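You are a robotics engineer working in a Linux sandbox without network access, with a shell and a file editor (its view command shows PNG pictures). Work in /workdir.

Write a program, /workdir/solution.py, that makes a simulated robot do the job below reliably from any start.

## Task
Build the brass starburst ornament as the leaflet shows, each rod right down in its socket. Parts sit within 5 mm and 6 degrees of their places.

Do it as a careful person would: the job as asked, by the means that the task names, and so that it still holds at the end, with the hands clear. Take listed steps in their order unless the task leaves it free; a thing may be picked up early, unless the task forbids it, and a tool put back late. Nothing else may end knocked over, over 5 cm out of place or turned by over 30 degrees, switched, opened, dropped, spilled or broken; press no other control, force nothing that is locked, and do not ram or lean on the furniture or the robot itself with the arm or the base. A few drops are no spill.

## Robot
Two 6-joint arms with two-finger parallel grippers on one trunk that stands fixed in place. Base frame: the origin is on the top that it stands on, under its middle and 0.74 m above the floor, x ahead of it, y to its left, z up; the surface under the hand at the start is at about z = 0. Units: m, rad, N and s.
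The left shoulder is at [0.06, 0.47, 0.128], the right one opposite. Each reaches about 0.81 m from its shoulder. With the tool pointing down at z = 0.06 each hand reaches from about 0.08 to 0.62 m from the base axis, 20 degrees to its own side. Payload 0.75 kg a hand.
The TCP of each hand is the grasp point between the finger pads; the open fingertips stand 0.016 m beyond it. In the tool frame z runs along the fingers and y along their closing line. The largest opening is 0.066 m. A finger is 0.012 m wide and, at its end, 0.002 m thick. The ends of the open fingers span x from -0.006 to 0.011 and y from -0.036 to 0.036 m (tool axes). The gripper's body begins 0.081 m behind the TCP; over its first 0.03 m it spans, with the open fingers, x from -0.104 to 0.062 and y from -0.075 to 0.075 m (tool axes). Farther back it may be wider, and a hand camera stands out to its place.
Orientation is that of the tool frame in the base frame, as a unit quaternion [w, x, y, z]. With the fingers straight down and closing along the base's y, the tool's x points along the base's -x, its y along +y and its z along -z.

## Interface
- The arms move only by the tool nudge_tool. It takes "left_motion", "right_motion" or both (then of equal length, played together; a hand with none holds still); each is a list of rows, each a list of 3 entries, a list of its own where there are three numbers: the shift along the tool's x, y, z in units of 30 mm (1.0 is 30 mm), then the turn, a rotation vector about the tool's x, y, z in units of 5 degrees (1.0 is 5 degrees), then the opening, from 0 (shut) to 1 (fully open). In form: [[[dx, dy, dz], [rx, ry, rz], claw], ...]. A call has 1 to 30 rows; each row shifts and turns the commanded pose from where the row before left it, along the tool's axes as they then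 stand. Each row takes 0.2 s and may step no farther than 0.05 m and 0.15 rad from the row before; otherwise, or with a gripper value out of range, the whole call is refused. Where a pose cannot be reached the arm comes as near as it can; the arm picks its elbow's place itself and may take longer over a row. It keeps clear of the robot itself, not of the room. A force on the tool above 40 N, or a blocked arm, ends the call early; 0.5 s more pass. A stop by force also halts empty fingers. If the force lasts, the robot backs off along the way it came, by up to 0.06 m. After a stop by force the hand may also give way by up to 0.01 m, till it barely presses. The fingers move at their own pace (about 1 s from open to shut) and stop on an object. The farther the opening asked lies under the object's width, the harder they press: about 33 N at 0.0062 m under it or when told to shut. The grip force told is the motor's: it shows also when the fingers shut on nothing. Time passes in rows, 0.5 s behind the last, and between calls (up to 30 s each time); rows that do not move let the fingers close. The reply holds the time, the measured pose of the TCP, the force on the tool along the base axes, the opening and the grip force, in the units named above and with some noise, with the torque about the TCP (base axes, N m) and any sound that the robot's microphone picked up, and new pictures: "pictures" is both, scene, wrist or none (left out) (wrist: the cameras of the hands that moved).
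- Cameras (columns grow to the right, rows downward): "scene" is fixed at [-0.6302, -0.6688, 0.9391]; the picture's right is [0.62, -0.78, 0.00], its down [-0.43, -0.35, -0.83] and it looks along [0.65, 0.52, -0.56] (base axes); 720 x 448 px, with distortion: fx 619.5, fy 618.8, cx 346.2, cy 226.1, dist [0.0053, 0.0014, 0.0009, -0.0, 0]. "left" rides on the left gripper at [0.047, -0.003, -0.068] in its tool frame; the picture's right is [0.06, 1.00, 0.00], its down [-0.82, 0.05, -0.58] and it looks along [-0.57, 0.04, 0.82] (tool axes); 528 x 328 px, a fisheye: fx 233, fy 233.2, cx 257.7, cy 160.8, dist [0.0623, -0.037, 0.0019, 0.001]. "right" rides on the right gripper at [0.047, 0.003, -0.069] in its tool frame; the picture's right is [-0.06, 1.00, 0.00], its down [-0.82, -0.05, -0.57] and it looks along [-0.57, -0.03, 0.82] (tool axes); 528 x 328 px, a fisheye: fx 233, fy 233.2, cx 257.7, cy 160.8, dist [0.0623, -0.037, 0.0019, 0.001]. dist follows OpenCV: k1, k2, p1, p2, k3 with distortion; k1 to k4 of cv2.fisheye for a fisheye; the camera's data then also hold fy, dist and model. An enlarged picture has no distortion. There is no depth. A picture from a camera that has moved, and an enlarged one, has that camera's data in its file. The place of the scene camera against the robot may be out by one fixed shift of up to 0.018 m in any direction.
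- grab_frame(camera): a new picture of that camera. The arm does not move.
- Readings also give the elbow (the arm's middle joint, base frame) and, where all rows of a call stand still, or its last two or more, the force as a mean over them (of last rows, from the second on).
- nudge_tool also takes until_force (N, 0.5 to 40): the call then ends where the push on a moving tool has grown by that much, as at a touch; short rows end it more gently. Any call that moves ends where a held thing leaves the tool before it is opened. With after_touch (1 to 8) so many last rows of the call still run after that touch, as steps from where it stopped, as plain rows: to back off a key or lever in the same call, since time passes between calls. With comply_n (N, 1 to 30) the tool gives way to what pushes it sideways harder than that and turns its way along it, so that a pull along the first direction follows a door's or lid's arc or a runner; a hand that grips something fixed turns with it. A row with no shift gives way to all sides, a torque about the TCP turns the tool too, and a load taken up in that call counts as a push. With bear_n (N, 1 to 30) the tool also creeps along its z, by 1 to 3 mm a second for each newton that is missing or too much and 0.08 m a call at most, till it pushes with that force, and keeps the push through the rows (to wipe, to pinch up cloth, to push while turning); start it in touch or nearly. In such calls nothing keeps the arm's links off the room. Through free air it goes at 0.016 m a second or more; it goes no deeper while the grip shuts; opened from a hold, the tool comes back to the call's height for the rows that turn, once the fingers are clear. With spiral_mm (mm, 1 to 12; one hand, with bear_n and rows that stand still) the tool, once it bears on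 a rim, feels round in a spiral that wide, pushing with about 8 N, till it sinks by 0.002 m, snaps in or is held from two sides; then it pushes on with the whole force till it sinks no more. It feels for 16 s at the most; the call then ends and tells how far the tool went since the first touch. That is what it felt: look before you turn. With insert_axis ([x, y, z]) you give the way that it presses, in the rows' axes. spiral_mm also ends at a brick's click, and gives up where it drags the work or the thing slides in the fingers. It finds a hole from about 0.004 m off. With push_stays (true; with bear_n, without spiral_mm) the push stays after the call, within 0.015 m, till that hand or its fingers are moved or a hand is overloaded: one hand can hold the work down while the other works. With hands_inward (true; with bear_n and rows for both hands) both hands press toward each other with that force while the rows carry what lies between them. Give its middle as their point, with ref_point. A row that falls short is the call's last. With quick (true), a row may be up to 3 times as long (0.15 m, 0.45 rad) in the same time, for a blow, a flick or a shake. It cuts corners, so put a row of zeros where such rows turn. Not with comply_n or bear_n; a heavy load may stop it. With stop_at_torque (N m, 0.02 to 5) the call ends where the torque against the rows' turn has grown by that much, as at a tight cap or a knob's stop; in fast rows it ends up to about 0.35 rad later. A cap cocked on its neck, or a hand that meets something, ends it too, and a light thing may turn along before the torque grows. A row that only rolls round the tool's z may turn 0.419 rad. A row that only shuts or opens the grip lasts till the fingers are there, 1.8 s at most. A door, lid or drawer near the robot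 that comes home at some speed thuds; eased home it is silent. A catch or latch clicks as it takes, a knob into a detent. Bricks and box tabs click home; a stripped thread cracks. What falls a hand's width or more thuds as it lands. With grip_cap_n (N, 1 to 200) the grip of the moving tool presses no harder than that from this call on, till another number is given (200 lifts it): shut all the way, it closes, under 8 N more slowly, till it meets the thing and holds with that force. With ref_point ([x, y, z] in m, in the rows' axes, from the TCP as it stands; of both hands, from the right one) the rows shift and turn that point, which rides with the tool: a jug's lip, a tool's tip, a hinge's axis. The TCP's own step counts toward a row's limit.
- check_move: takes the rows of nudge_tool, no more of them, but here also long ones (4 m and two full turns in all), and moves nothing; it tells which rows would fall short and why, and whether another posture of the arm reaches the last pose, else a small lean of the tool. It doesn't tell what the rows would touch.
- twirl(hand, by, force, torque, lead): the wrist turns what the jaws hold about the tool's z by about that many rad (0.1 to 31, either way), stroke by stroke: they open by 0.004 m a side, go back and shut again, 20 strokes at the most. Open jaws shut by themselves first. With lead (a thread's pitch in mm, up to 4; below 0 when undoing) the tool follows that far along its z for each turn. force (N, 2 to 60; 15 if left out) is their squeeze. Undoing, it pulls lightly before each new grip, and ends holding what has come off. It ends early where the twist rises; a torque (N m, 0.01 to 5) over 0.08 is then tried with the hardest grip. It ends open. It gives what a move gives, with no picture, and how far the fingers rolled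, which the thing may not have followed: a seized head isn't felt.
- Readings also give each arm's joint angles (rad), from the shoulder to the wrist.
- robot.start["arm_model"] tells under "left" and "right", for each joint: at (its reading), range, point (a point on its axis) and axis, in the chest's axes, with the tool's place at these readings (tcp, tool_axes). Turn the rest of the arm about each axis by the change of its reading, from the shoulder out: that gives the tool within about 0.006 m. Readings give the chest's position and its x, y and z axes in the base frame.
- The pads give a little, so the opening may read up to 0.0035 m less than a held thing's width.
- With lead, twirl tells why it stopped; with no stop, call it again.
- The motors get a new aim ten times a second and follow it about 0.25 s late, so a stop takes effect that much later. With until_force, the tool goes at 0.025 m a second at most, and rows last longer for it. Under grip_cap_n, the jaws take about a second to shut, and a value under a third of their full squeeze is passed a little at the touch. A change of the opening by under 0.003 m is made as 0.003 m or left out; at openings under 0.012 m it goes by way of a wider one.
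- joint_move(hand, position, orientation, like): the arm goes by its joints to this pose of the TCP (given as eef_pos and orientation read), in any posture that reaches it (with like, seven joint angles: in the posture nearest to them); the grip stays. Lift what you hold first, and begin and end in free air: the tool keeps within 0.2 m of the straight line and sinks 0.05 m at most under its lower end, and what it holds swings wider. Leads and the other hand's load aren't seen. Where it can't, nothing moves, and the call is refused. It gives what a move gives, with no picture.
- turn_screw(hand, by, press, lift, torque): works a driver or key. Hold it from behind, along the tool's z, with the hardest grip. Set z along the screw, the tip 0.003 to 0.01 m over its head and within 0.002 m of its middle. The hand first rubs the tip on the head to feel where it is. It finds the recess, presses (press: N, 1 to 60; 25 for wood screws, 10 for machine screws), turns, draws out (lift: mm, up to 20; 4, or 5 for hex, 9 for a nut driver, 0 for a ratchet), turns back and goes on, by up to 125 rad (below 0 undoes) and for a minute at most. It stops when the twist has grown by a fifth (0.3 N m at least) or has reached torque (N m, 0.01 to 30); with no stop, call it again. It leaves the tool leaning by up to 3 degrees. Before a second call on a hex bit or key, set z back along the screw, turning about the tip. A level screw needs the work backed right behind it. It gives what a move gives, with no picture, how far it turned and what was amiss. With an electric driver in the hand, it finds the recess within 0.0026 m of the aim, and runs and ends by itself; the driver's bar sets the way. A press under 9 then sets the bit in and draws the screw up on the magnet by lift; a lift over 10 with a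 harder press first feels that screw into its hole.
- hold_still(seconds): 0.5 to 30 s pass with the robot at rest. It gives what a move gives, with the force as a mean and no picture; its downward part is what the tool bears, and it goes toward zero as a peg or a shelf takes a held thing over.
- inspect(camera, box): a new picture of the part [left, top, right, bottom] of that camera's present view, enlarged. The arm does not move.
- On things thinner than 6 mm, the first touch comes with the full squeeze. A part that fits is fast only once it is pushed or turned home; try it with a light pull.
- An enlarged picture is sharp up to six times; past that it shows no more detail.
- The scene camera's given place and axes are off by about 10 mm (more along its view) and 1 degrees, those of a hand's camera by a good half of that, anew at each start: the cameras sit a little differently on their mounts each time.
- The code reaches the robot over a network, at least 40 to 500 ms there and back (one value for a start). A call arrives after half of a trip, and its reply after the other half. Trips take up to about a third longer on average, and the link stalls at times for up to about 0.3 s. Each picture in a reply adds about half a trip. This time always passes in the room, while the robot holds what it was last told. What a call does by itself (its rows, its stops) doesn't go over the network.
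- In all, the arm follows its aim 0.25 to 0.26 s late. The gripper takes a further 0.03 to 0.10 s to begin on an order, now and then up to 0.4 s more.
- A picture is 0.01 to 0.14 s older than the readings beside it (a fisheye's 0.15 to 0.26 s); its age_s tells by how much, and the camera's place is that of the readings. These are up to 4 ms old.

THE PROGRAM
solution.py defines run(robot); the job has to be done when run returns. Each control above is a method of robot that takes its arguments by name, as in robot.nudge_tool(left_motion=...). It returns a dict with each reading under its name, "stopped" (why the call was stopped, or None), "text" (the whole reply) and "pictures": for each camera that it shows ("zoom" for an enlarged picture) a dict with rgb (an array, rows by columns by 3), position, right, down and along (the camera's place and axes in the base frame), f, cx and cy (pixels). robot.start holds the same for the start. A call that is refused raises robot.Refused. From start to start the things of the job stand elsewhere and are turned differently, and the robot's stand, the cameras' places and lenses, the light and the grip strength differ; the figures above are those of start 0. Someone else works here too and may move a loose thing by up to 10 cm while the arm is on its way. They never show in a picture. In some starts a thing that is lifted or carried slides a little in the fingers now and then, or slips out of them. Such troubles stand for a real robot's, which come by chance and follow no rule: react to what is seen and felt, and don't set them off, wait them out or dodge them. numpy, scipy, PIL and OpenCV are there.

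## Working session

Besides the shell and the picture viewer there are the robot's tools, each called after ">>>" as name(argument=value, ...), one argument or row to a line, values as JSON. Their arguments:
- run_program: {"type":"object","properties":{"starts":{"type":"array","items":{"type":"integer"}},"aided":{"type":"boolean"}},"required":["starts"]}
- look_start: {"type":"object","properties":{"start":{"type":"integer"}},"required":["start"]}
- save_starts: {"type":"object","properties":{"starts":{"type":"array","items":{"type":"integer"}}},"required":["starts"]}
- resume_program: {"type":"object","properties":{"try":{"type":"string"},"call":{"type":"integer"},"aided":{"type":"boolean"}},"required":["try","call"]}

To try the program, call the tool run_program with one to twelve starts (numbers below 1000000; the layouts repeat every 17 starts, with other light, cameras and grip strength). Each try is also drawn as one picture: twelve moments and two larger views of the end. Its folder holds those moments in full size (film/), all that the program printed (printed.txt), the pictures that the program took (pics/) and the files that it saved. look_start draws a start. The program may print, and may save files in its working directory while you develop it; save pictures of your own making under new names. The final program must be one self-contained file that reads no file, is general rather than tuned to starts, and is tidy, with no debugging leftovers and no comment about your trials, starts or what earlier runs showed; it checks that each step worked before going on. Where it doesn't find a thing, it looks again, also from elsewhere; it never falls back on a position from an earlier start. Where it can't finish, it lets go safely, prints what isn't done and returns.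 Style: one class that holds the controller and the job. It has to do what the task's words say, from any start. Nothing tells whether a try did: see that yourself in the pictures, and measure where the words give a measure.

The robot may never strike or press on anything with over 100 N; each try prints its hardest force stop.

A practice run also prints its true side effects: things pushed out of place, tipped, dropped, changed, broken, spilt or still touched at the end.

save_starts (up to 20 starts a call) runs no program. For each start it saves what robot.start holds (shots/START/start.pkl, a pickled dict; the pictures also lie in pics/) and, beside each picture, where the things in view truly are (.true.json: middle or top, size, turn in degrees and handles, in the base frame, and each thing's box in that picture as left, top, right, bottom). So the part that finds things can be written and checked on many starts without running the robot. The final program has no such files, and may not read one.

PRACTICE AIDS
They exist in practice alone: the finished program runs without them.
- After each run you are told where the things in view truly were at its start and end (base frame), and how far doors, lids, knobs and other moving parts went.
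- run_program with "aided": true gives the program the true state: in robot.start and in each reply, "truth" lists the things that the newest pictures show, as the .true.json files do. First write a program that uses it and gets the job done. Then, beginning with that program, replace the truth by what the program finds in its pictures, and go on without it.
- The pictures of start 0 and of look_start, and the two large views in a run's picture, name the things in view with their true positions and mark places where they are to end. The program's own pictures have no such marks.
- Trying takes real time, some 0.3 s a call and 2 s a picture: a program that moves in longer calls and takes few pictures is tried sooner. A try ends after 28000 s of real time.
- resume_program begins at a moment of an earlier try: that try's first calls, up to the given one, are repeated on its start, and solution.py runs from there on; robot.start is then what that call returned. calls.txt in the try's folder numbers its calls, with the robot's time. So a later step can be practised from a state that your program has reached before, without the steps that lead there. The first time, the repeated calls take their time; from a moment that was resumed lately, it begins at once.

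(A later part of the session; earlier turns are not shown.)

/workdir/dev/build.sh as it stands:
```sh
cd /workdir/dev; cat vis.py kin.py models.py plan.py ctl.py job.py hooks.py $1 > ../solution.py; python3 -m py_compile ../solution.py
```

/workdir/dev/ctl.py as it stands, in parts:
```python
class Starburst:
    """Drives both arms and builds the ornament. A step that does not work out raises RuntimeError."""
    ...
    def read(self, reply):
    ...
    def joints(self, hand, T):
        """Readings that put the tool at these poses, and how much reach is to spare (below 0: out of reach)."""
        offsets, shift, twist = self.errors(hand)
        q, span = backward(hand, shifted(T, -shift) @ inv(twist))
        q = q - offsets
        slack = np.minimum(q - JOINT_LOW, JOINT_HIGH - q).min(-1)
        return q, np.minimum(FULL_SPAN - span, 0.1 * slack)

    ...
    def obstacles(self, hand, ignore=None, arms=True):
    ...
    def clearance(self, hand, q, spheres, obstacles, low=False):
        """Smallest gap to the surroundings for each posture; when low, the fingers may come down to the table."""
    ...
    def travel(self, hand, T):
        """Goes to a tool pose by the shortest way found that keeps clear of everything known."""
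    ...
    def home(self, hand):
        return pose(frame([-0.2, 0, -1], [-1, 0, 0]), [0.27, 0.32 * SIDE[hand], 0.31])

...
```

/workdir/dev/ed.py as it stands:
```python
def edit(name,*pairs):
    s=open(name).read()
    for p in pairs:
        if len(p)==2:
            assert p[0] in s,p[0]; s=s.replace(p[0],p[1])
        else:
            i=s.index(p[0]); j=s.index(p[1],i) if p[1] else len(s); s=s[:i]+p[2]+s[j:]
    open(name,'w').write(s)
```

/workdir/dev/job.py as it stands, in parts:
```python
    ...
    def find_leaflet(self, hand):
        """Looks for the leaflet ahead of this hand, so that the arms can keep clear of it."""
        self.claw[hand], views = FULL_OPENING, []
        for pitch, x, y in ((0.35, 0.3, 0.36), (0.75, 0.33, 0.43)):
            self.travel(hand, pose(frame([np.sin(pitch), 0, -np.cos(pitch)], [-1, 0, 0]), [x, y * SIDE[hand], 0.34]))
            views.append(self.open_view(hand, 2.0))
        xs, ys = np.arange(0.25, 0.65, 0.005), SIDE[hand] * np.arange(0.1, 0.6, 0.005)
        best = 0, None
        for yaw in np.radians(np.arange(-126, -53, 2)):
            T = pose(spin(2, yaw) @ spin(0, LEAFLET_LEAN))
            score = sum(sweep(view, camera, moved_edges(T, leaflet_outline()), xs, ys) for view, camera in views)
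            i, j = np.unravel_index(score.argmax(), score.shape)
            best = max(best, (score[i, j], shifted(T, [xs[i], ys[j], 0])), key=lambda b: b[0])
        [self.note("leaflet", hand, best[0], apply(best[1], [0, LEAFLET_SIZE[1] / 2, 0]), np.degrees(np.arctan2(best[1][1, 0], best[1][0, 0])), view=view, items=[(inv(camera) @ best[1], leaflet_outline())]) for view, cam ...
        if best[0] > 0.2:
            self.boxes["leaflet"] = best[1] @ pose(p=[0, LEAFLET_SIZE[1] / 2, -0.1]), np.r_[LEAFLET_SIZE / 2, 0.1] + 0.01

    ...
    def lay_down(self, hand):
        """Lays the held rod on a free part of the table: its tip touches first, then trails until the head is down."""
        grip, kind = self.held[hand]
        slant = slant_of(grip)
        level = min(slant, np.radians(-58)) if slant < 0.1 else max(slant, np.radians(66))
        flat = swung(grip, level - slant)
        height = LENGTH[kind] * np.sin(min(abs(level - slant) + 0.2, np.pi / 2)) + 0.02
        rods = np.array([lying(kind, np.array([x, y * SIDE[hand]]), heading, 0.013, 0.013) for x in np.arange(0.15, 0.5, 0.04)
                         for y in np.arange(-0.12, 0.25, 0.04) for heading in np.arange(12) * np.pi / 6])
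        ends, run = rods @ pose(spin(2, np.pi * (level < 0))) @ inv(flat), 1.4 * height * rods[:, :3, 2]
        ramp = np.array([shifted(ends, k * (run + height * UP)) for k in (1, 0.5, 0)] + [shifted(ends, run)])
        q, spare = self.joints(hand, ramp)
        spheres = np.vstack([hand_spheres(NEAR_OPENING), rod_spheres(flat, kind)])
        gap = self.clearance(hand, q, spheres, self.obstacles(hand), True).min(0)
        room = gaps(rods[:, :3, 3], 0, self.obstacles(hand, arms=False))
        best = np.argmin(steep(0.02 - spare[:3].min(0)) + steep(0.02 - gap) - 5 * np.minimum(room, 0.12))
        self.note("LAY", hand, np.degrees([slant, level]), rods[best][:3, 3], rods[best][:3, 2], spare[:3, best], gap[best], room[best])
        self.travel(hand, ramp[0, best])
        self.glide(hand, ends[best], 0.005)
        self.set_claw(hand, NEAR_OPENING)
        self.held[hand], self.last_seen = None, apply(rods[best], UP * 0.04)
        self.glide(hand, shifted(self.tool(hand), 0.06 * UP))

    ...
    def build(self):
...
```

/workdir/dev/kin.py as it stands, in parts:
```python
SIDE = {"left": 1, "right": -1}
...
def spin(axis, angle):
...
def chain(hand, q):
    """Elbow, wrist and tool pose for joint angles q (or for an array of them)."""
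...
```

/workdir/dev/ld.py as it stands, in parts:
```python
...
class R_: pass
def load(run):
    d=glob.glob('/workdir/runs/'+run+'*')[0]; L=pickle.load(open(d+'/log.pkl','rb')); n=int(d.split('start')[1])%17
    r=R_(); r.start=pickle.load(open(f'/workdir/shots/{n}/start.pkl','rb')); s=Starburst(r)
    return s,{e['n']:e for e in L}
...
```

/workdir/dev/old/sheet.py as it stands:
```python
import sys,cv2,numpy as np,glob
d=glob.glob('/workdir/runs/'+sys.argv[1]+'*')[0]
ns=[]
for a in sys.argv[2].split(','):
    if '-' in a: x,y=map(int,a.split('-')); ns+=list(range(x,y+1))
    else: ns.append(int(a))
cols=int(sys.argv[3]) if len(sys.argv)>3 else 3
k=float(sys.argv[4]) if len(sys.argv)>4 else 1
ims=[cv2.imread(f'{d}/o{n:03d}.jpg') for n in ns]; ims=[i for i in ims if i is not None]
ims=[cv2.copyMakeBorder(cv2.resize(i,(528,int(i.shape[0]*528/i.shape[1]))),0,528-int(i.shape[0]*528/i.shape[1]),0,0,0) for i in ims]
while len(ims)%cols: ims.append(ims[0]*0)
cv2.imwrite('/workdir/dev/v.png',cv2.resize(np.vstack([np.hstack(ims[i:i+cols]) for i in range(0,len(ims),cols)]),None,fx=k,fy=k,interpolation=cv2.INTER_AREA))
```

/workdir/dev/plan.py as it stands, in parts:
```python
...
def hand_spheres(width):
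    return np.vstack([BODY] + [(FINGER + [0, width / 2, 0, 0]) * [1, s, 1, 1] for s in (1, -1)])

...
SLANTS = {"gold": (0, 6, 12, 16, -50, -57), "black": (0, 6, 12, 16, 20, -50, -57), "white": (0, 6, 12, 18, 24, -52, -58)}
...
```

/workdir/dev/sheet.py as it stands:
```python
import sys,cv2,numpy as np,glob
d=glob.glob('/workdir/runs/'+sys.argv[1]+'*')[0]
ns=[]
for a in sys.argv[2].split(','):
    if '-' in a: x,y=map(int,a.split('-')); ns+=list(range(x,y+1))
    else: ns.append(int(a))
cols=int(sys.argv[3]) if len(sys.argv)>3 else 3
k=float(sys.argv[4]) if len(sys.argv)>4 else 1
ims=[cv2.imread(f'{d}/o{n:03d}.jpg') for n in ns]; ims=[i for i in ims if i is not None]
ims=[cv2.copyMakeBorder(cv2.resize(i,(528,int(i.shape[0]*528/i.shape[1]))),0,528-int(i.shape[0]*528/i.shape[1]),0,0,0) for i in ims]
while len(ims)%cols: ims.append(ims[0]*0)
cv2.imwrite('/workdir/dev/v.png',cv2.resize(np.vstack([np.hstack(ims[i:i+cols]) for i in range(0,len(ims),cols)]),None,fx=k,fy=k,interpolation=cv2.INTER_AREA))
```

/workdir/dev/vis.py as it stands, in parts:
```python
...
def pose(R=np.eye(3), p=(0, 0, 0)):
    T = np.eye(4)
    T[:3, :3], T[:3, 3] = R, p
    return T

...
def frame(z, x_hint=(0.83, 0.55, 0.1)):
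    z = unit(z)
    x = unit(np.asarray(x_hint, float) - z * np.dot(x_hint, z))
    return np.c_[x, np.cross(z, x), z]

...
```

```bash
            if self.feed(hand, hole @ pose(p=0.0013 * (misses > 1) * ring(UP, 4)[misses % 4])):
                self.release(hand, S, socket)
                return True
            misses += 1
        return False

    def release(self, hand, S, socket):
        """Lets go of a rod in its socket, draws back and looks whether it has stayed down."""
        self.set_claw(hand, NEAR_OPENING)
        self.held[hand] = None
        self.filled.add(socket)
        self.glide(hand, shifted(self.tool(hand), S[:3, :3] @ AXES[socket] * 0.032))
        view = self.zoom(hand, apply(S, [seated(socket)[:3, 3], AXES[socket] * MOUTH]), 28)
        lift = self.see_socket(hand, view, S, socket)
        if lift is None or lift > 0.007:
            self.review()

    # The job

    def prepare(self):
        """Parks the arms, calibrates their cameras and joints, and finds the stand, the leaflet and the rods."""
        for hand in SIDE:
            T = self.home(hand)
            x, y, z, w = Rotation.from_matrix(T[:3, :3]).as_quat()
            reply = self.read(self.robot.joint_move(hand=hand, position=T[:3, 3].tolist(), orientation=[w, x, y, z],
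                                                    like=np.insert(backward(hand, T)[0], 2, 0).tolist()))
            self.command[hand] = forward(hand, self.q[hand]) if reply["stopped"] else T
        for hand in SIDE:
            self.calibrate_camera(hand)
        self.working = "left"
        self.find_stand("left")
        for hand in SIDE:
            self.take_turn(hand)
            self.calibrate_arm(hand)
            if hand == "left":
                self.find_leaflet(hand)
            self.survey(hand, 2)
        self.prepared = True
        self.note("state", self.state * 1000)

    def step(self):
        """Does whatever is due next. Tells whether anything was."""
        hand = self.working
        kind = next((kind for kind in LENGTH if self.empty(kind)), None)
        if not self.prepared:
            self.prepare()
        elif self.held[hand] and self.width[hand] < 0.003:
            self.last_seen = apply(self.tool(hand) @ self.held[hand][0], UP * 0.05)
            self.held[hand] = None
            self.note("LOST", self.last_seen, self.width[hand], view=self.glance("scene")[0])
        elif self.stand_moved:
            free = "left" if hand == "right" else "right"
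            self.take_turn(free)
            try:
                self.find_stand(free)
            finally:
                self.take_turn(hand)
        elif self.held[hand]:
            if self.width[hand] < 0.01 or self.held[hand][1] != kind or not self.insert(hand):
                self.lay_down(hand)
                raise RuntimeError("the rod would not go in as it was held")
        elif kind and self.lacking(kind):
            self.restock(kind)
        elif kind:
            rod, self.target = self.choose(kind)
            _, hand, grip, hover = self.way(rod, self.target, self.filled)
            self.take_turn(hand)
            self.pick(hand, rod, grip, self.joints(hand, hover)[0])
        elif not self.reviewed:
            self.review()
        else:
            return False
        return True

    def persist(self, task, tries):
        """Repeats a task until it has nothing left to do, or has failed so many times."""
        for _ in range(tries):
            try:
                while task():
                    pass
                return
            except (RuntimeError, self.robot.Refused) as trouble:
                print("Setback:", trouble)
                self.note("TROUBLE", trouble)
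                self.read(self.robot.hold_still(seconds=0.5))

    def withdraw(self):
        """Lays down whatever is still held, and parks the working hand."""
        hand = self.working
        if self.held[hand] and self.width[hand] > 0.003:
            self.lay_down(hand)
        self.held[hand], self.claw[hand] = None, FULL_OPENING
        self.travel(hand, self.home(hand))

    def build(self):
        self.persist(self.step, SETBACKS)
        self.persist(self.withdraw, 4)
        missing = [f"{len(self.empty(kind))} {kind}-tipped" for kind in LENGTH if self.empty(kind)]
        print(f"Not done: {', '.join(missing)} rod(s) not set." if missing else "Done: all 13 rods are set.")
E
python3 - <<'E'
import sys; sys.path.insert(0,'/workdir/dev')
import os; os.chdir('/workdir/dev')
from ed import edit
edit('plan.py',('SETBACKS = 15','TOO_TIGHT = 60\nSETBACKS = 15'))
edit('vis.py',('from collections import Counter\n',''),('UP = np.array([0.0, 0.0, 1.0])\n','UP = np.array([0.0, 0.0, 1.0])\nCORNERS = np.array([[x, y, z] for x in (-1, 1) for y in (-1, 1) for z in (-1, 1)])\n'))
edit('job.py',('if self.held_once and not self.reviewed:','if not self.reviewed:'))
edit('ctl.py',('self.prepared = self.stand_known = self.stand_moved = self.reviewed = False','self.prepared, self.stand_known, self.stand_moved, self.reviewed = False, False, False, True'))
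E
cat > t.py <<'E'
exec(open('/workdir/dev/ld.py').read())
r=R_(); r.start=pickle.load(open(f'../shots/5/start.pkl','rb')); s=Starburst(r)
for T in [s.home('left')]+[pose(frame([np.sin(p),0,-np.cos(p)],[-1,0,0]),[x,y,0.34]) for p,x,y in ((0.35,0.3,0.36),(0.75,0.33,0.43))]:
    q,sp=s.joints('left',T); print(q,sp,chain('left',q)[0], s.clearance('left',q,hand_spheres(0.066),s.obstacles('left',arms=False)))
print(lying('black',np.array([0.3,0]),0,0.013,0.013))
for lv in (-58,66):
    T=lying('black',np.array([0.3,0]),0,0.013,0.013)@pose(spin(2,np.pi*(lv<0)))@inv(swung(grip_of(0),np.radians(lv))); print(T)
E
python3 t.py
```

```text
[ 0.54 -0.2   1.53  0.11  1.98  0.58] 0.01793072580518018 [0.06 0.47 0.43] 0.0448047065131331
[ 0.57 -0.45  1.67 -0.19  1.63  0.53] 0.05348614130147622 [-0.01  0.51  0.42] 0.003035454174458531
[ 0.29 -0.7   1.96 -0.22  1.15  0.3 ] 0.09044897212193499 [-0.08  0.51  0.4 ] 0.003008694436385885
[[ 0.    0.    1.    0.24]
 [ 0.    1.    0.    0.  ]
 [-1.    0.    0.    0.01]
 [ 0.    0.    0.    1.  ]]
[[-0.85 -0.    0.53  0.25]
 [ 0.   -1.    0.   -0.  ]
 [ 0.53  0.    0.85  0.01]
 [ 0.    0.    0.    1.  ]]
[[ 0.91  0.    0.41  0.24]
 [ 0.    1.    0.    0.  ]
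 [-0.41  0.    0.91  0.01]
 [ 0.    0.    0.    1.  ]]
```

```bash
cd /workdir/dev && python3 - <<'E'
from ed import edit
edit('job.py',('np.pi * (level < 0)','np.pi * (level > 0)'),
('''        for pitch, x, y in ((0.35, 0.3, 0.36), (0.75, 0.33, 0.43)):
            self.travel(hand, pose(frame([np.sin(pitch), 0, -np.cos(pitch)], [-1, 0, 0]), [x, y * SIDE[hand], 0.34]))
''','''        for pitch, heading, x, y in ((0.35, 0.15, 0.29, 0.28), (0.75, 0.35, 0.3, 0.24)):
            R = spin(2, heading * SIDE[hand]) @ spin(1, np.pi - pitch)
            self.travel(hand, pose(R, [x, y * SIDE[hand], 0.345]))
'''))
E
cat > t.py <<'E'
exec(open('/workdir/dev/ld.py').read())
r=R_(); r.start=pickle.load(open(f'../shots/5/start.pkl','rb')); s=Starburst(r)
for T in [s.home('left')]+[pose(spin(2,h)@spin(1,np.pi-p),[x,y,0.345]) for p,h,x,y in ((0.35, 0.15, 0.29, 0.28), (0.75, 0.35, 0.3, 0.24))]:
    q,sp=s.joints('left',T); print(q,sp,chain('left',q)[0], s.clearance('left',q,hand_spheres(0.066),s.obstacles('left',arms=False)),T[:3,2],T[:3,0])
E
python3 t.py
cat > exp3.py <<'E'
def experiment(s):
    seed = int(abs(s.robot.start['left_eef_pos'][0]) * 1e4)
    print('seed', seed)
    for k in SLANTS: SLANTS[k] = tuple(a for a in SLANTS[k] if a < 0)
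    s.build()
E
sh build.sh exp3.py
```

```text
[ 0.54 -0.2   1.53  0.11  1.98  0.58] 0.01793072580518018 [0.06 0.47 0.43] 0.0448047065131331 [-0.2   0.   -0.98] [-0.98  0.    0.2 ]
[ 0.89 -0.28  1.51 -0.3   1.72  0.97] 0.043982256005068665 [0.04 0.49 0.43] 0.025438282522874257 [ 0.34  0.05 -0.94] [-0.93 -0.14 -0.34]
[ 1.19 -0.18  1.56 -0.76  1.69  1.41] 0.04724310133479817 [0.06 0.47 0.43] 0.048761852769685955 [ 0.64  0.23 -0.73] [-0.69 -0.25 -0.68]
```

>>> run_program(
  starts=[15,10,11],
)

```text
start 15: the program ran to its end; ended at 1161 s after 655 calls; force stops 0; side effects: none; picture: runs/013_start15/film.png
truly, at the start (base frame, m): starburst stand middle [0.302, 0.04, 0.076], turned 140.0 degrees; long gold-tipped rod middle [0.385, 0.321, 0.083], turned -91.0 degrees; black-tipped rod middle [0.326, 0.378, 0.071], turned -91.0 degrees; black-tipped rod middle [0.323, 0.266, 0.071], turned -91.0 degrees; black-tipped rod middle [0.382, 0.209, 0.071], turned -91.0 degrees; black-tipped rod middle [0.336, -0.348, 0.071], turned -96.0 degrees; black-tipped rod middle [0.401, -0.298, 0.071], turned -96.0 degrees; black-tipped rod middle [0.389, -0.41, 0.071], turned -96.0 degrees; short white-tipped rod middle [0.325, 0.322, 0.058], turned -91.0 degrees; short white-tipped rod middle [0.386, 0.377, 0.058], turned -91.0 degrees; short white-tipped rod middle [0.383, 0.265, 0.058], turned -91.0 degrees; short white-tipped rod middle [0.342, -0.292, 0.058], turned -96.0 degrees; short white-tipped rod middle [0.324, -0.459, 0.058], turned -96.0 degrees; short white-tipped rod middle [0.395, -0.354, 0.058], turned -96.0 degrees; oak rod block middle [0.354, 0.294, 0.02], turned -91.0 degrees; oak rod block middle [0.363, -0.379, 0.02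], turned -96.0 degrees
truly, at the end (base frame, m): starburst stand middle [0.302, 0.04, 0.076], turned 140.0 degrees; long gold-tipped rod middle [0.304, 0.039, 0.204], turned -132.0 degrees; black-tipped rod middle [0.339, 0.054, 0.182], turned -66.0 degrees; black-tipped rod middle [0.271, 0.067, 0.182], turned -96.0 degrees; black-tipped rod middle [0.309, 0.08, 0.182], turned -128.0 degrees; black-tipped rod middle [0.332, 0.015, 0.182], turned -43.0 degrees; black-tipped rod middle [0.264, 0.026, 0.182], turned 11.0 degrees; black-tipped rod middle [0.295, 0.001, 0.182], turned -52.0 degrees; short white-tipped rod middle [0.243, 0.051, 0.149], turned -132.0 degrees; short white-tipped rod middle [0.281, 0.096, 0.149], turned -148.0 degrees; short white-tipped rod middle [0.34, 0.086, 0.149], turned -49.0 degrees; short white-tipped rod middle [0.263, -0.005, 0.149], turned -54.0 degrees; short white-tipped rod middle [0.36, 0.03, 0.149], turned -46.0 degrees; short white-tipped rod middle [0.322, -0.016, 0.149], turned -93.0 degrees; oak rod block middle [0.354, 0.294, 0.02], turned -91.0 degrees; oak rod block middle [0.363, -0.379, 0.02], turned -96.0 degrees
seed 3234
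Done: all 13 rods are set.
real 1118 cpu 109

start 10: the program ran to its end; ended at 1096 s after 649 calls; force stops 0; side effects: none; picture: runs/013_start10/film.png
truly, at the start (base frame, m): starburst stand middle [0.257, 0.084, 0.076], turned 76.0 degrees; long gold-tipped rod middle [0.396, 0.367, 0.083], turned -88.0 degrees; black-tipped rod middle [0.334, 0.421, 0.071], turned -88.0 degrees; black-tipped rod middle [0.338, 0.309, 0.071], turned -88.0 degrees; black-tipped rod middle [0.4, 0.255, 0.071], turned -88.0 degrees; black-tipped rod middle [0.32, -0.29, 0.071], turned -102.0 degrees; black-tipped rod middle [0.39, -0.248, 0.071], turned -102.0 degrees; black-tipped rod middle [0.367, -0.357, 0.071], turned -102.0 degrees; short white-tipped rod middle [0.336, 0.365, 0.058], turned -88.0 degrees; short white-tipped rod middle [0.394, 0.423, 0.058], turned -88.0 degrees; short white-tipped rod middle [0.398, 0.311, 0.058], turned -88.0 degrees; short white-tipped rod middle [0.332, -0.235, 0.058], turned -102.0 degrees; short white-tipped rod middle [0.297, -0.4, 0.058], turned -102.0 degrees; short white-tipped rod middle [0.379, -0.302, 0.058], turned -102.0 degrees; oak rod block middle [0.367, 0.338, 0.02], turned -88.0 degrees; starburst leaflet middle [0.57, 0.399, 0.133], turned -85.0 degrees
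truly, at the end (base frame, m): starburst stand middle [0.257, 0.084, 0.076], turned 76.0 degrees; long gold-tipped rod middle [0.259, 0.084, 0.204], turned -146.0 degrees; black-tipped rod middle [0.228, 0.112, 0.182], turned -119.0 degrees; black-tipped rod middle [0.267, 0.123, 0.182], turned -155.0 degrees; black-tipped rod middle [0.295, 0.095, 0.182], turned 59.0 degrees; black-tipped rod middle [0.286, 0.057, 0.182], turned 39.0 degrees; black-tipped rod middle [0.247, 0.046, 0.182], turned -86.0 degrees; black-tipped rod middle [0.218, 0.073, 0.182], turned -57.0 degrees; short white-tipped rod middle [0.298, 0.127, 0.149], turned 76.0 degrees; short white-tipped rod middle [0.241, 0.142, 0.149], turned 119.0 degrees; short white-tipped rod middle [0.199, 0.099, 0.149], turned 139.0 degrees; short white-tipped rod middle [0.272, 0.027, 0.149], turned -106.0 degrees; short white-tipped rod middle [0.215, 0.042, 0.149], turned -61.0 degrees; short white-tipped rod middle [0.314, 0.069, 0.149], turned -100.0 degrees; oak rod block middle [0.344, -0.324, 0.02], turned -102.0 degrees; oak rod block middle [0.367, 0.338, 0.02], turned -88.0 degrees
seed 3369
Setback: the rod is not where it was
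Setback: the rod is not where it was
Done: all 13 rods are set.
real 1056 cpu 106

start 11: the program ran to its end; ended at 1231 s after 625 calls; force stops 0; side effects: none; picture: runs/013_start11/film.png
truly, at the start (base frame, m): starburst stand middle [0.131, 0.044, 0.076], turned 4.0 degrees; long gold-tipped rod middle [0.241, 0.355, 0.083], turned -98.0 degrees; black-tipped rod middle [0.19, 0.419, 0.071], turned -98.0 degrees; black-tipped rod middle [0.174, 0.308, 0.071], turned -98.0 degrees; black-tipped rod middle [0.225, 0.244, 0.071], turned -98.0 degrees; black-tipped rod middle [0.168, -0.3, 0.071], turned -66.0 degrees; black-tipped rod middle [0.2, -0.224, 0.071], turned -66.0 degrees; black-tipped rod middle [0.246, -0.326, 0.071], turned -66.0 degrees; short white-tipped rod middle [0.182, 0.363, 0.058], turned -98.0 degrees; short white-tipped rod middle [0.249, 0.41, 0.058], turned -98.0 degrees; short white-tipped rod middle [0.233, 0.299, 0.058], turned -98.0 degrees; short white-tipped rod middle [0.145, -0.249, 0.058], turned -66.0 degrees; short white-tipped rod middle [0.215, -0.402, 0.058], turned -66.0 degrees; short white-tipped rod middle [0.223, -0.275, 0.058], turned -66.0 degrees; starburst leaflet middle [0.434, 0.367, 0.133], turned -88.0 degrees; oak rod block middle [0.208, 0.331, 0.02], turned -98.0 degrees
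truly, at the end (base frame, m): starburst stand middle [0.131, 0.044, 0.076], turned 4.0 degrees; long gold-tipped rod middle [0.131, 0.043, 0.204], turned 56.0 degrees; black-tipped rod middle [0.109, 0.078, 0.182], turned 99.0 degrees; black-tipped rod middle [0.148, 0.08, 0.182], turned 85.0 degrees; black-tipped rod middle [0.171, 0.046, 0.182], turned -106.0 degrees; black-tipped rod middle [0.114, 0.008, 0.182], turned -67.0 degrees; black-tipped rod middle [0.153, 0.011, 0.182], turned -40.0 degrees; black-tipped rod middle [0.091, 0.041, 0.182], turned -41.0 degrees; short white-tipped rod middle [0.078, 0.07, 0.149], turned 157.0 degrees; short white-tipped rod middle [0.127, 0.104, 0.149], turned 25.0 degrees; short white-tipped rod middle [0.18, 0.078, 0.149], turned -79.0 degrees; short white-tipped rod middle [0.082, 0.011, 0.149], turned -19.0 degrees; short white-tipped rod middle [0.184, 0.018, 0.149], turned -65.0 degrees; short white-tipped rod middle [0.135, -0.015, 0.149], turned -69.0 degrees; starburst leaflet middle [0.434, 0.367, 0.133], turned -88.0 degrees; oak rod block middle [0.207, -0.313, 0.02], turned -66.0 degrees
seed 3026
Done: all 13 rods are set.
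real 1200 cpu 114
```

```bash
cd /workdir/dev && cat > sm.py <<'E'
import sys,glob,re,numpy as np
np.set_printoptions(precision=2,suppress=True,linewidth=220)
num=lambda s:[float(x) for x in re.findall(r'-?\d+\.?\d*(?:e-?\d+)?',s)]
for d in sorted(sum([glob.glob('/workdir/runs/'+a+'*') for a in sys.argv[1:]],[])):
    L=open(d+'/notes.txt').read().split('\n'); print('==',d.split('/')[-1])
    def rows(key): return [num(l.split(key,1)[1]) for l in L if re.match(r'\d+ +(#\d+ +)?'+key+' ',l)]
    o=''
    for key in ('pick','held','confirm','stand'):
        c=[r[0] for r in rows(key)]
        if c: o+=f' {key} n{len(c)} min{min(c):.2f} med{np.median(c):.2f};'
    print(o, 'inserts',len(rows('INSERT')),'feeds',sum(' feed True' in l for l in L),'/',sum(' feed ' in l for l in L))
    ends=[num(L[i-1].split('tip')[1]) for i,l in enumerate(L) if ' feed True' in l]
    rel=[num(L[i+1].split('socket')[1]) for i,l in enumerate(L) if ' feed True' in l and 'socket' in L[i+1]]
    if ends: print(' end z',[round(e[2],1) for e in ends],'F',[round(e[3]) for e in ends],'off max',max(r[0] for r in rows('off')))
    if rel: print(' release min score',min(min(r[1:3]) for r in rel),'lift',[round(r[3]) for r in rel])
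    for l in L:
        if re.search('TROUBLE|STOPPED|SOUND|LOST|Error|REVIEW|LAY|DROP',l): print(' ',l[:200])
    print(' ',[l.split()[4][:4] for l in L if 'leaflet' in l][:1],[''.join(x[0] for x in sorted(eval(l[l.index('['):]))) for l in L if ' stock ' in l])
E
python3 sm.py 013; grep -n -B4 -A3 TROUBLE ../runs/013_start10/notes.txt | cut -c1-200; grep -h " gate \|INSERT" ../runs/013_start11/notes.txt | cut -c1-100 | head -40
```

```text
== 013_start10
 pick n28 min0.50 med0.89; held n30 min1.05 med1.23; confirm n17 min0.64 med0.81; stand n77 min0.62 med0.75; inserts 17 feeds 13 / 15
 end z [-21.1, -20.9, -21.3, -21.5, -21.4, -21.0, -21.2, -21.9, -21.2, -21.2, -22.7, -22.6, -22.3] F [6, 3, 5, 5, 5, 0, 2, 4, 4, 6, 7, 5, 2] off max 0.6
 release min score 0.28 lift [2, 12, -3, 2, 0, -2, 10, 1, 2, 2, 4, 7, 1]
  291  REVIEW [0, 3] [] [[0.0, -2.0, -3.0], [], [], [-1.0, 1.0], [], [], [], [], [], [], [], [], []]
  355  REVIEW [0, 1, 3] [] [[0.0, 1.0], [-2.0, -1.0], [], [0.0, -3.0], [], [], [], [], [], [], [], [], []]
  440  REVIEW [0, 1, 2, 3] [] [[-1.0, 1.0, 1.0, -3.0, -1.0], [-2.0, -0.0, 3.0, -2.0, -2.0], [-1.0, 0.0, 2.0, -1.0, -3.0], [-1.0, -4.0, 1.0, 0.0, -0.0], [-5.0], [1.0], [], [], [], [], [], [-4.0], []]
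  534  REVIEW [0, 1, 2, 3, 5] [] [[-2.0, 0.0, 1.0, 0.0, -1.0], [-0.0, -1.0, -1.0], [-0.0, -0.0, 0.0, 0.0, -2.0], [1.0, -1.0, -1.0, 1.0, -1.0], [11.0], [-3.0, 1.0, -1.0, 1.0, -2.0], [], [], [-1.0], [], [
  626  REVIEW [0, 1, 2, 3, 5, 6] [] [[-3.0, 1.0, 0.0, -1.0, -1.0], [0.0, -1.0, -0.0, -4.0, -1.0], [1.0, -1.0], [1.0, 1.0, -2.0, -0.0], [], [-0.0, -1.0, -2.0, -2.0], [-1.0, -1.0, -1.0, -1.0, -0.0], [], [
  696  REVIEW [0, 1, 2, 3, 4, 5, 6] [] [[-0.0, -1.0, -1.0, -0.0], [1.0, -1.0, -1.0], [1.0, -2.0, -1.0], [0.0, -1.0, -2.0, -2.0], [-2.0, -1.0], [-2.0, 3.0, 0.0, 0.0], [-0.0, -1.0, -2.0], [], [], [], [], 
  847  TROUBLE the rod is not where it was
  911  REVIEW [0, 1, 2, 3, 4, 5, 6, 8, 10, 11, 12] [] [[1.0, 2.0], [-0.0, -2.0], [-0.0, 1.0, 2.0], [-1.0, -0.0, -0.0], [0.0, -1.0], [-1.0, -0.0], [1.0, -0.0, -1.0], [], [1.0, 1.0, 0.0], [], [-1.0, 1.0, 
  980  REVIEW [0, 1, 2, 3, 4, 5, 6, 8, 9, 10, 12] [11] [[1.0, -1.0], [-0.0, -0.0], [-1.0, -3.0], [-2.0, -0.0], [-1.0, -1.0], [-1.0, -1.0], [-0.0, -1.0], [], [1.0, 0.0], [3.0, -1.0], [1.0, -1.0], [25.0, 
  997  TROUBLE the rod is not where it was
  1016  REVIEW [0, 1, 2, 3, 4, 5, 6, 8, 9, 10, 11, 12] [] [[-1.0, 0.0, 0.0], [-1.0, -1.0], [1.0, -1.0], [-0.0, -2.0], [-1.0, -1.0, -2.0], [-1.0, -3.0, -1.0], [-3.0, -0.0, 0.0], [], [-1.0, -0.0, 1.0], [1
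  1089  REVIEW [0, 1, 2, 3, 4, 5, 6, 7, 8, 9, 10, 11, 12] [] [[-0.0, 1.0, 3.0], [-1.0, -0.0, 2.0], [-1.0, 0.0, 3.0], [-1.0, 0.0], [0.0, 1.0], [0.0, -0.0, -1.0], [1.0, -0.0, -0.0], [1.0, 0.0], [2.0, 1.0,
  ['0.48'] ['bbbgwwww', 'bbbwww']
== 013_start11
 pick n26 min0.68 med0.84; held n30 min0.53 med1.17; confirm n16 min0.43 med0.76; stand n81 min0.61 med0.74; inserts 16 feeds 13 / 13
 end z [-21.7, -21.6, -21.2, -21.4, -21.6, -22.0, -22.0, -21.9, -20.7, -22.7, -22.2, -21.9, -21.9] F [4, 4, 6, 5, 3, 3, 4, 4, 4, 7, 7, 2, 3] off max 0.6
 release min score 0.25 lift [1, 16, 4, -2, 0, 9, 10, 1, 2, 0, 1, 1, 1]
  315  REVIEW [0, 3] [9] [[-1.0, -1.0, 12.0, 1.0, -0.0], [], [], [10.0, -1.0, 1.0, -2.0, -3.0], [], [], [], [], [], [24.0, 20.0], [], [], []]
  407  REVIEW [0, 1, 3] [] [[-3.0, -0.0, -1.0, -2.0], [-3.0, -0.0, 0.0, -1.0], [], [-0.0, -1.0, -2.0, 0.0, 0.0], [], [], [], [], [], [1.0], [], [], []]
  493  REVIEW [0, 1, 2, 3] [] [[-3.0, -0.0, -1.0], [-2.0, 0.0, 2.0], [-1.0, -2.0], [1.0, -3.0], [], [], [], [], [], [], [], [], []]
  593  REVIEW [0, 1, 2, 3, 4] [] [[-2.0, -1.0, -1.0, -1.0, 1.0], [2.0, 1.0, -1.0, -1.0, -2.0], [1.0, -1.0, -1.0, -1.0, 0.0], [2.0, -1.0, -2.0, 1.0], [0.0, -1.0, -1.0, 0.0], [21.0], [10.0], [], [], [], [
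  683  REVIEW [0, 1, 2, 3, 4, 5, 11] [] [[0.0, -1.0, -1.0, -3.0, -0.0], [1.0, 1.0, -2.0, -0.0, 0.0], [2.0, -0.0, -1.0, -0.0, 0.0], [1.0, 1.0, -1.0, 1.0, 1.0], [-0.0, -1.0, 1.0, -0.0], [-1.0, -3.0, -0.0,
  776  REVIEW [0, 1, 2, 3, 4, 5, 6] [] [[-2.0, -0.0, -1.0, -1.0, 0.0], [0.0, 1.0, -1.0, 2.0, 1.0], [1.0, 0.0, -1.0], [0.0, 2.0], [1.0, 1.0, -1.0, 1.0], [2.0, -0.0, -1.0, -1.0], [-0.0, -2.0, -2.0], [], [
  875  REVIEW [0, 1, 2, 3, 4, 5, 6, 10] [] [[-1.0, -1.0, -1.0, -3.0, -1.0], [1.0, 0.0, 0.0, -0.0], [1.0, -0.0, -0.0, -0.0], [0.0, -1.0, 1.0, 1.0, 0.0], [2.0, -0.0, 0.0, 3.0], [-2.0, -0.0, 3.0, 1.0], [-2
  1023  REVIEW [0, 1, 2, 3, 4, 5, 6, 10, 11, 12] [] [[0.0, -1.0, -2.0, -2.0, -2.0], [1.0, -3.0, 0.0], [-1.0, 1.0, 2.0, 2.0], [-1.0, 1.0, 1.0], [-0.0, -1.0, 1.0, 1.0, -1.0], [-2.0, -0.0, 1.0, -0.0], [-3.
  1216  REVIEW [0, 1, 2, 3, 4, 5, 6, 7, 8, 9, 10, 11, 12] [] [[-0.0, -1.0], [0.0, -5.0], [-1.0, -1.0], [9.0, -1.0, -0.0], [0.0, -1.0, 2.0], [1.0, -1.0, -1.0], [-1.0, -1.0, -2.0], [1.0, 3.0, 3.0], [3.0, 
  ['0.42'] ['bbbgwww', 'bbbwww']
== 013_start15
 pick n26 min0.70 med0.86; held n35 min0.58 med1.25; confirm n19 min0.26 med0.86; stand n80 min0.64 med0.75; inserts 20 feeds 13 / 14
 end z [-21.1, -21.0, -21.5, -21.2, -21.0, -21.3, -21.1, -22.3, -22.0, -21.6, -22.6, -21.9, -21.5] F [4, 3, 3, 2, 4, 2, 4, 4, 10, 4, 7, 3, 4] off max 0.8
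 release min score 0.21 lift [1, 4, 14, 8, -5, 3, 0, 1, 1, 1, 2, 1, 2]
  292  REVIEW [0, 1] [] [[0.0, 1.0, 1.0], [-1.0, -0.0], [], [], [], [], [], [], [], [], [], [], []]
  377  REVIEW [0, 1, 2] [] [[-1.0, 1.0, -2.0, 0.0, -0.0], [0.0, -1.0, -2.0, -1.0], [-1.0, -3.0, -0.0, -0.0, -1.0], [], [], [26.0], [-2.0], [], [], [], [], [], []]
  468  REVIEW [0, 1, 2, 3] [] [[1.0, -1.0, -3.0, -0.0, 1.0], [0.0, -3.0, -3.0, -1.0, -2.0], [-1.0, -2.0, 1.0, -1.0, -3.0], [-0.0, -1.0, -0.0, -1.0, -3.0], [], [], [], [4.0], [], [17.0], [], [-9.0], []]
  585  REVIEW [0, 1, 2, 3, 6] [] [[-2.0, 1.0, -1.0, 0.0, -1.0], [0.0, -0.0, -1.0, -1.0, -1.0], [13.0, 0.0, -1.0, -1.0], [0.0, -1.0, 0.0, 0.0, -0.0], [], [20.0], [-3.0, -0.0, 2.0, 0.0, 0.0], [], [], [], 
  675  REVIEW [0, 1, 2, 3, 4, 6] [12] [[0.0, -2.0, -1.0, -1.0], [-1.0, -1.0, 0.0, -1.0, -1.0], [-0.0, -1.0, 1.0, 28.0, -1.0], [-0.0, -1.0, 1.0, -1.0], [-1.0, -0.0, -1.0, -0.0], [], [0.0, -0.0, -4.0, -0.
  747  REVIEW [0, 1, 2, 3, 4, 5, 6] [] [[1.0, -1.0], [0.0, -1.0], [-0.0, -1.0], [1.0, -1.0], [-0.0, -1.0], [-1.0, -0.0], [-0.0, -1.0], [], [], [], [], [], []]
  1010  REVIEW [0, 1, 2, 3, 4, 5, 6, 8, 10, 11, 12] [] [[1.0, -1.0, 2.0], [-1.0, -1.0, -3.0, -3.0], [-1.0, 3.0, -1.0], [-3.0, -0.0, 1.0, 1.0], [-1.0, 1.0, 1.0], [0.0, -0.0, -1.0], [1.0, -1.0, -0.0, 1.0]
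  1150  REVIEW [0, 1, 2, 3, 4, 5, 6, 7, 8, 9, 10, 11, 12] [] [[2.0, -1.0, 0.0], [-0.0, -1.0, -1.0, -1.0], [-0.0, -2.0, -1.0], [-1.0, 2.0, 1.0], [-2.0, -0.0, 1.0, 5.0], [0.0, -0.0, -0.0, -1.0], [0.0, -1.
  ['0.49'] ['bbbgwww', 'bbbwww']
592-830  feed True
593-833 #159 socket 11 0.59 0.69 1.83 1.43
594-839  PICK left white left [0.34 0.45 0.11] -52.0 2.06 0.0626 0.0118
595-844 #160 pick 0.5 [-32.32  -6.03 -12.45] [-0.07  0.73  0.  ]
596:847  TROUBLE the rod is not where it was
597-848  PICK left white left [0.39 0.43 0.11] -52.0 2.45 0.0532 0.0109
598-852 #161 pick 0.93 [ 0.79 -0.4   1.9 ] [-0.48 -0.6   0.01]
599-854 #162 pick 0.89 [ 0.42 -0.08  0.23] [ 0.14  0.18 -0.  ]
--
704-980  socket 12 0.92 0.9 2.78 2.14
705-980  REVIEW [0, 1, 2, 3, 4, 5, 6, 8, 9, 10, 12] [11] [[1.0, -1.0], [-0.0, -0.0], [-1.0, -3.0], [-2.0, -0.0], [-1.0, -1.0], [-1.0, -1.0], [-0.0, -1.0], [], [1.0, 0.0], [3.0, -1.0], [1.0, -1.0], [25
706-989  PICK right white socket [ 0.29 -0.02  0.19] -52.0 0.0235 0.0316 0.0386
707-994 #187 pick 0.86 [ -2.95  10.17 -14.45] [0.91 1.63 1.78]
708:997  TROUBLE the rod is not where it was
709-1002 #188 stand right 0.62 [-0.38 -1.12  0.88] [-0.02 -0.21 -0.1 ]
710-1002  socket 0 0.56 0.92 -0.55 1.82
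711-1002  socket 1 0.9 0.9 -0.59 1.91
168  INSERT left 0 0.17 0.0433 0.11
168  gate 0.46 0.0413 0.0974 [263.75  97.37] 0.14
184  INSERT left 0 0.17 0.0432 0.11
184  gate 0.48 0.0495 0.12 [304.51  74.39] 0.17
191  INSERT left 0 0.17 0.0431 0.11
191  gate 0.49 0.0388 0.0724 [238.35  84.42] 0.12
233  INSERT left 3 0.14 0.0615 0.0326
233  gate 0.3 0.0696 0.0328 [307.54 103.07] 0.0849
342  INSERT left 1 0.22 0.0502 0.0355
342  gate 0.44 0.0434 0.0384 [261.61  62.46] 0.13
430  INSERT left 2 0.29 0.0751 0.0258
430  gate 0.31 0.0933 0.0484 [321.99 101.03] 0.1
447  INSERT left 2 0.3 0.0753 0.0257
447  gate 0.4 0.0877 0.0522 [313.14  68.8 ] 0.11
518  INSERT right 4 1.39 0.0362 0.0157
518  gate 0.41 0.0456 0.0354 [381.61  97.49] 0.0983
616  INSERT right 5 0.17 0.0747 0.0315
616  gate 0.31 0.0716 0.0337 [263.24 102.06] 0.0761
714  INSERT right 6 0.34 0.0818 0.0264
714  gate 0.46 0.0873 0.0568 [228.99  67.29] 0.13
802  INSERT right 10 1.41 0.0201 0.0182
802  gate 0.38 0.0459 0.05 [208.23  93.86] 0.0909
906  INSERT right 12 0.28 0.0471 0.0326
906  gate 0.47 0.0607 0.0708 [209.44 104.83] 0.11
957  INSERT right 11 0.19 0.062 0.0313
957  gate 0.47 0.0693 0.0513 [259.4   91.25] 0.0861
1049  INSERT left 8 0.18 0.0529 0.03
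1049  gate 0.57 0.075 0.0403 [381.93  50.25] 0.16
1102  INSERT left 7 0.31 0.0618 0.031
1102  gate 0.4 0.0672 0.0343 [212.8   91.86] 0.0897
1161  INSERT left 9 0.23 0.0495 0.0334
1161  gate 0.29 0.0549 0.0406 [305.69 105.99] 0.0798
```

```bash
cd /workdir/dev && grep -h -A1 "feed True" ../runs/013_start11/notes.txt | grep socket | head -8; grep -h " held \| confirm" ../runs/013_start15/notes.txt | cut -c1-190 | head -24; grep "spot left" ../runs/013_start10/notes.txt; N=$(grep -h -A1 "feed True" ../runs/013_start11/notes.txt | grep socket | sed -n '2,7p' | sed 's/.*#\([0-9]*\).*/\1/' | paste -sd,); python3 sheet.py 013_start11 $N 3 0.9
```

```text
213 #31 socket 0 0.82 0.92 1.13 0.0399
276 #39 socket 3 0.37 0.33 16.14 1.08
365 #57 socket 1 0.33 0.25 4.05 1.36
474 #79 socket 2 0.36 0.26 -1.56 0.19
554 #93 socket 4 0.34 0.27 -0.22 0.2
648 #111 socket 5 0.37 0.34 8.76 1.23
743 #130 socket 6 0.41 0.34 10.32 0.43
827 #148 socket 10 0.45 0.51 1.3 2.06
166 #18 held 0.58 0 [ 2.56 -0.67  4.83] [-49.07  -0.43] tipmove [-0.05  0.02  1.85] 0.0137 [(0.0, -49.6)]
172 #20 held 0.78 0 [ 1.27 -0.09  6.81] [-49.22  -0.7 ] tipmove [-1.56 -0.05  3.56] 0.0137 [(0.0, -49.6)]
172 #21 held 0.92 30 [ 1.34 -0.    6.92] [-49.2   -0.78] tipmove [-1.46 -0.17  3.69] 0.0137 [(0.87, -49.3), (0.81, -7.6)]
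178 #23 confirm 0.26 [-0.04  1.76] [ 0.02  0.46 -0.07]
182 #25 held 0.81 0 [2.37 0.01 5.47] [-49.16  -0.72] tipmove [ 1.08  0.17 -1.38] 0.0137 [(0.55, -55.8), (0.0, -49.2)]
182 #26 held 0.89 30 [ 4.02 -0.25  5.83] [-18.32   1.3 ] tipmove [64.22  4.81 40.02] 0.0137 [(0.89, -49.3), (0.88, -18.1)]
187 #28 held 0.76 0 [1.27 0.13 6.77] [-49.19  -0.78] tipmove [-0.05  0.15 -0.12] 0.0137 [(0.0, -49.2)]
190 #30 confirm 0.27 [ 0.09  1.99 -7.76] [-0.02  0.07 -0.1 ]
194 #32 held 0.8 0 [ 2.19 -0.01  5.75] [-49.16  -0.67] tipmove [ 0.95  0.13 -0.96] 0.0137 [(0.0, -49.2)]
198 #34 confirm 0.3 [-0.17 -1.02  1.73] [-0.01  0.04 -0.08]
202 #36 held 1.15 0 [3.5  0.09 4.31] [-49.11  -0.71] tipmove [ 1.4  -0.01 -1.35] 0.0137 [(0.0, -49.2)]
207 #38 confirm 0.89 [0.04 1.69] [-0.04  0.06 -0.07]
249 #42 held 1.14 0 [ 4.04 -0.06  2.46] [-49.02   0.22] tipmove [ 2.1   0.16 -0.18] 0.0133 [(0.67, -64.6), (0.0, -49.8)]
257 #44 held 1.21 0 [ 1.48 -0.02  4.5 ] [-48.62   0.44] tipmove [-2.04  0.48  2.63] 0.0133 [(0.0, -49.0)]
260 #46 confirm 0.86 [-0.67  0.08  1.73 -8.22] [-0.03 -0.05 -0.01]
311 #56 held 1.3 0 [ 2.02 -0.02  3.5 ] [-49.41   0.48] tipmove [1.39 1.41 0.7 ] 0.0129 [(0.0, -50.3)]
318 #58 held 1.32 0 [ 1.9  -0.    3.66] [-49.31   0.43] tipmove [ 0.02 -0.08  0.31] 0.0129 [(0.0, -49.4)]
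322 #60 confirm 0.89 [0.04] [ 0.01 -0.04 -0.07]
404 #74 held 1.15 0 [ 3.17 -0.02  3.99] [-50.45   0.38] tipmove [ 0.41 -0.04 -0.19] 0.0133 [(0.9, -62.1), (0.0, -50.2)]
410 #76 held 1.25 0 [ 3.21 -0.02  4.03] [-50.38   0.39] tipmove [0.14 0.01 0.15] 0.0133 [(0.0, -50.5)]
414 #78 confirm 0.75 [0.05 1.9  4.85] [-0.03  0.02 -0.08]
495 #92 held 1.31 0 [ 3.61 -0.12  3.71] [-49.39   0.35] tipmove [0.95 1.66 0.77] 0.0129 [(0.67, -63.8), (0.0, -49.9)]
506 #94 held 1.3 0 [ 3.66 -0.05  3.63] [-49.34   0.34] tipmove [ 0.1   0.05 -0.02] 0.0133 [(0.0, -49.4)]
509 #96 confirm 0.34 [-2.33  0.22] [ 0.1   0.59 -0.05]
74 #8 spot left g0.96@0.396,0.372 b0.96@0.339,0.313 b0.92@0.402,0.260 b0.85@0.332,0.426 w1.00@0.393,0.428 w0.93@0.336,0.369 w0.92@0.399,0.316
79 #9 spot left g0.97@0.396,0.372 b0.95@0.339,0.312 b0.93@0.402,0.259 b0.92@0.333,0.424 w1.00@0.399,0.315 w1.00@0.336,0.367 w1.00@0.393,0.427 w0.73@0.342,0.455
```

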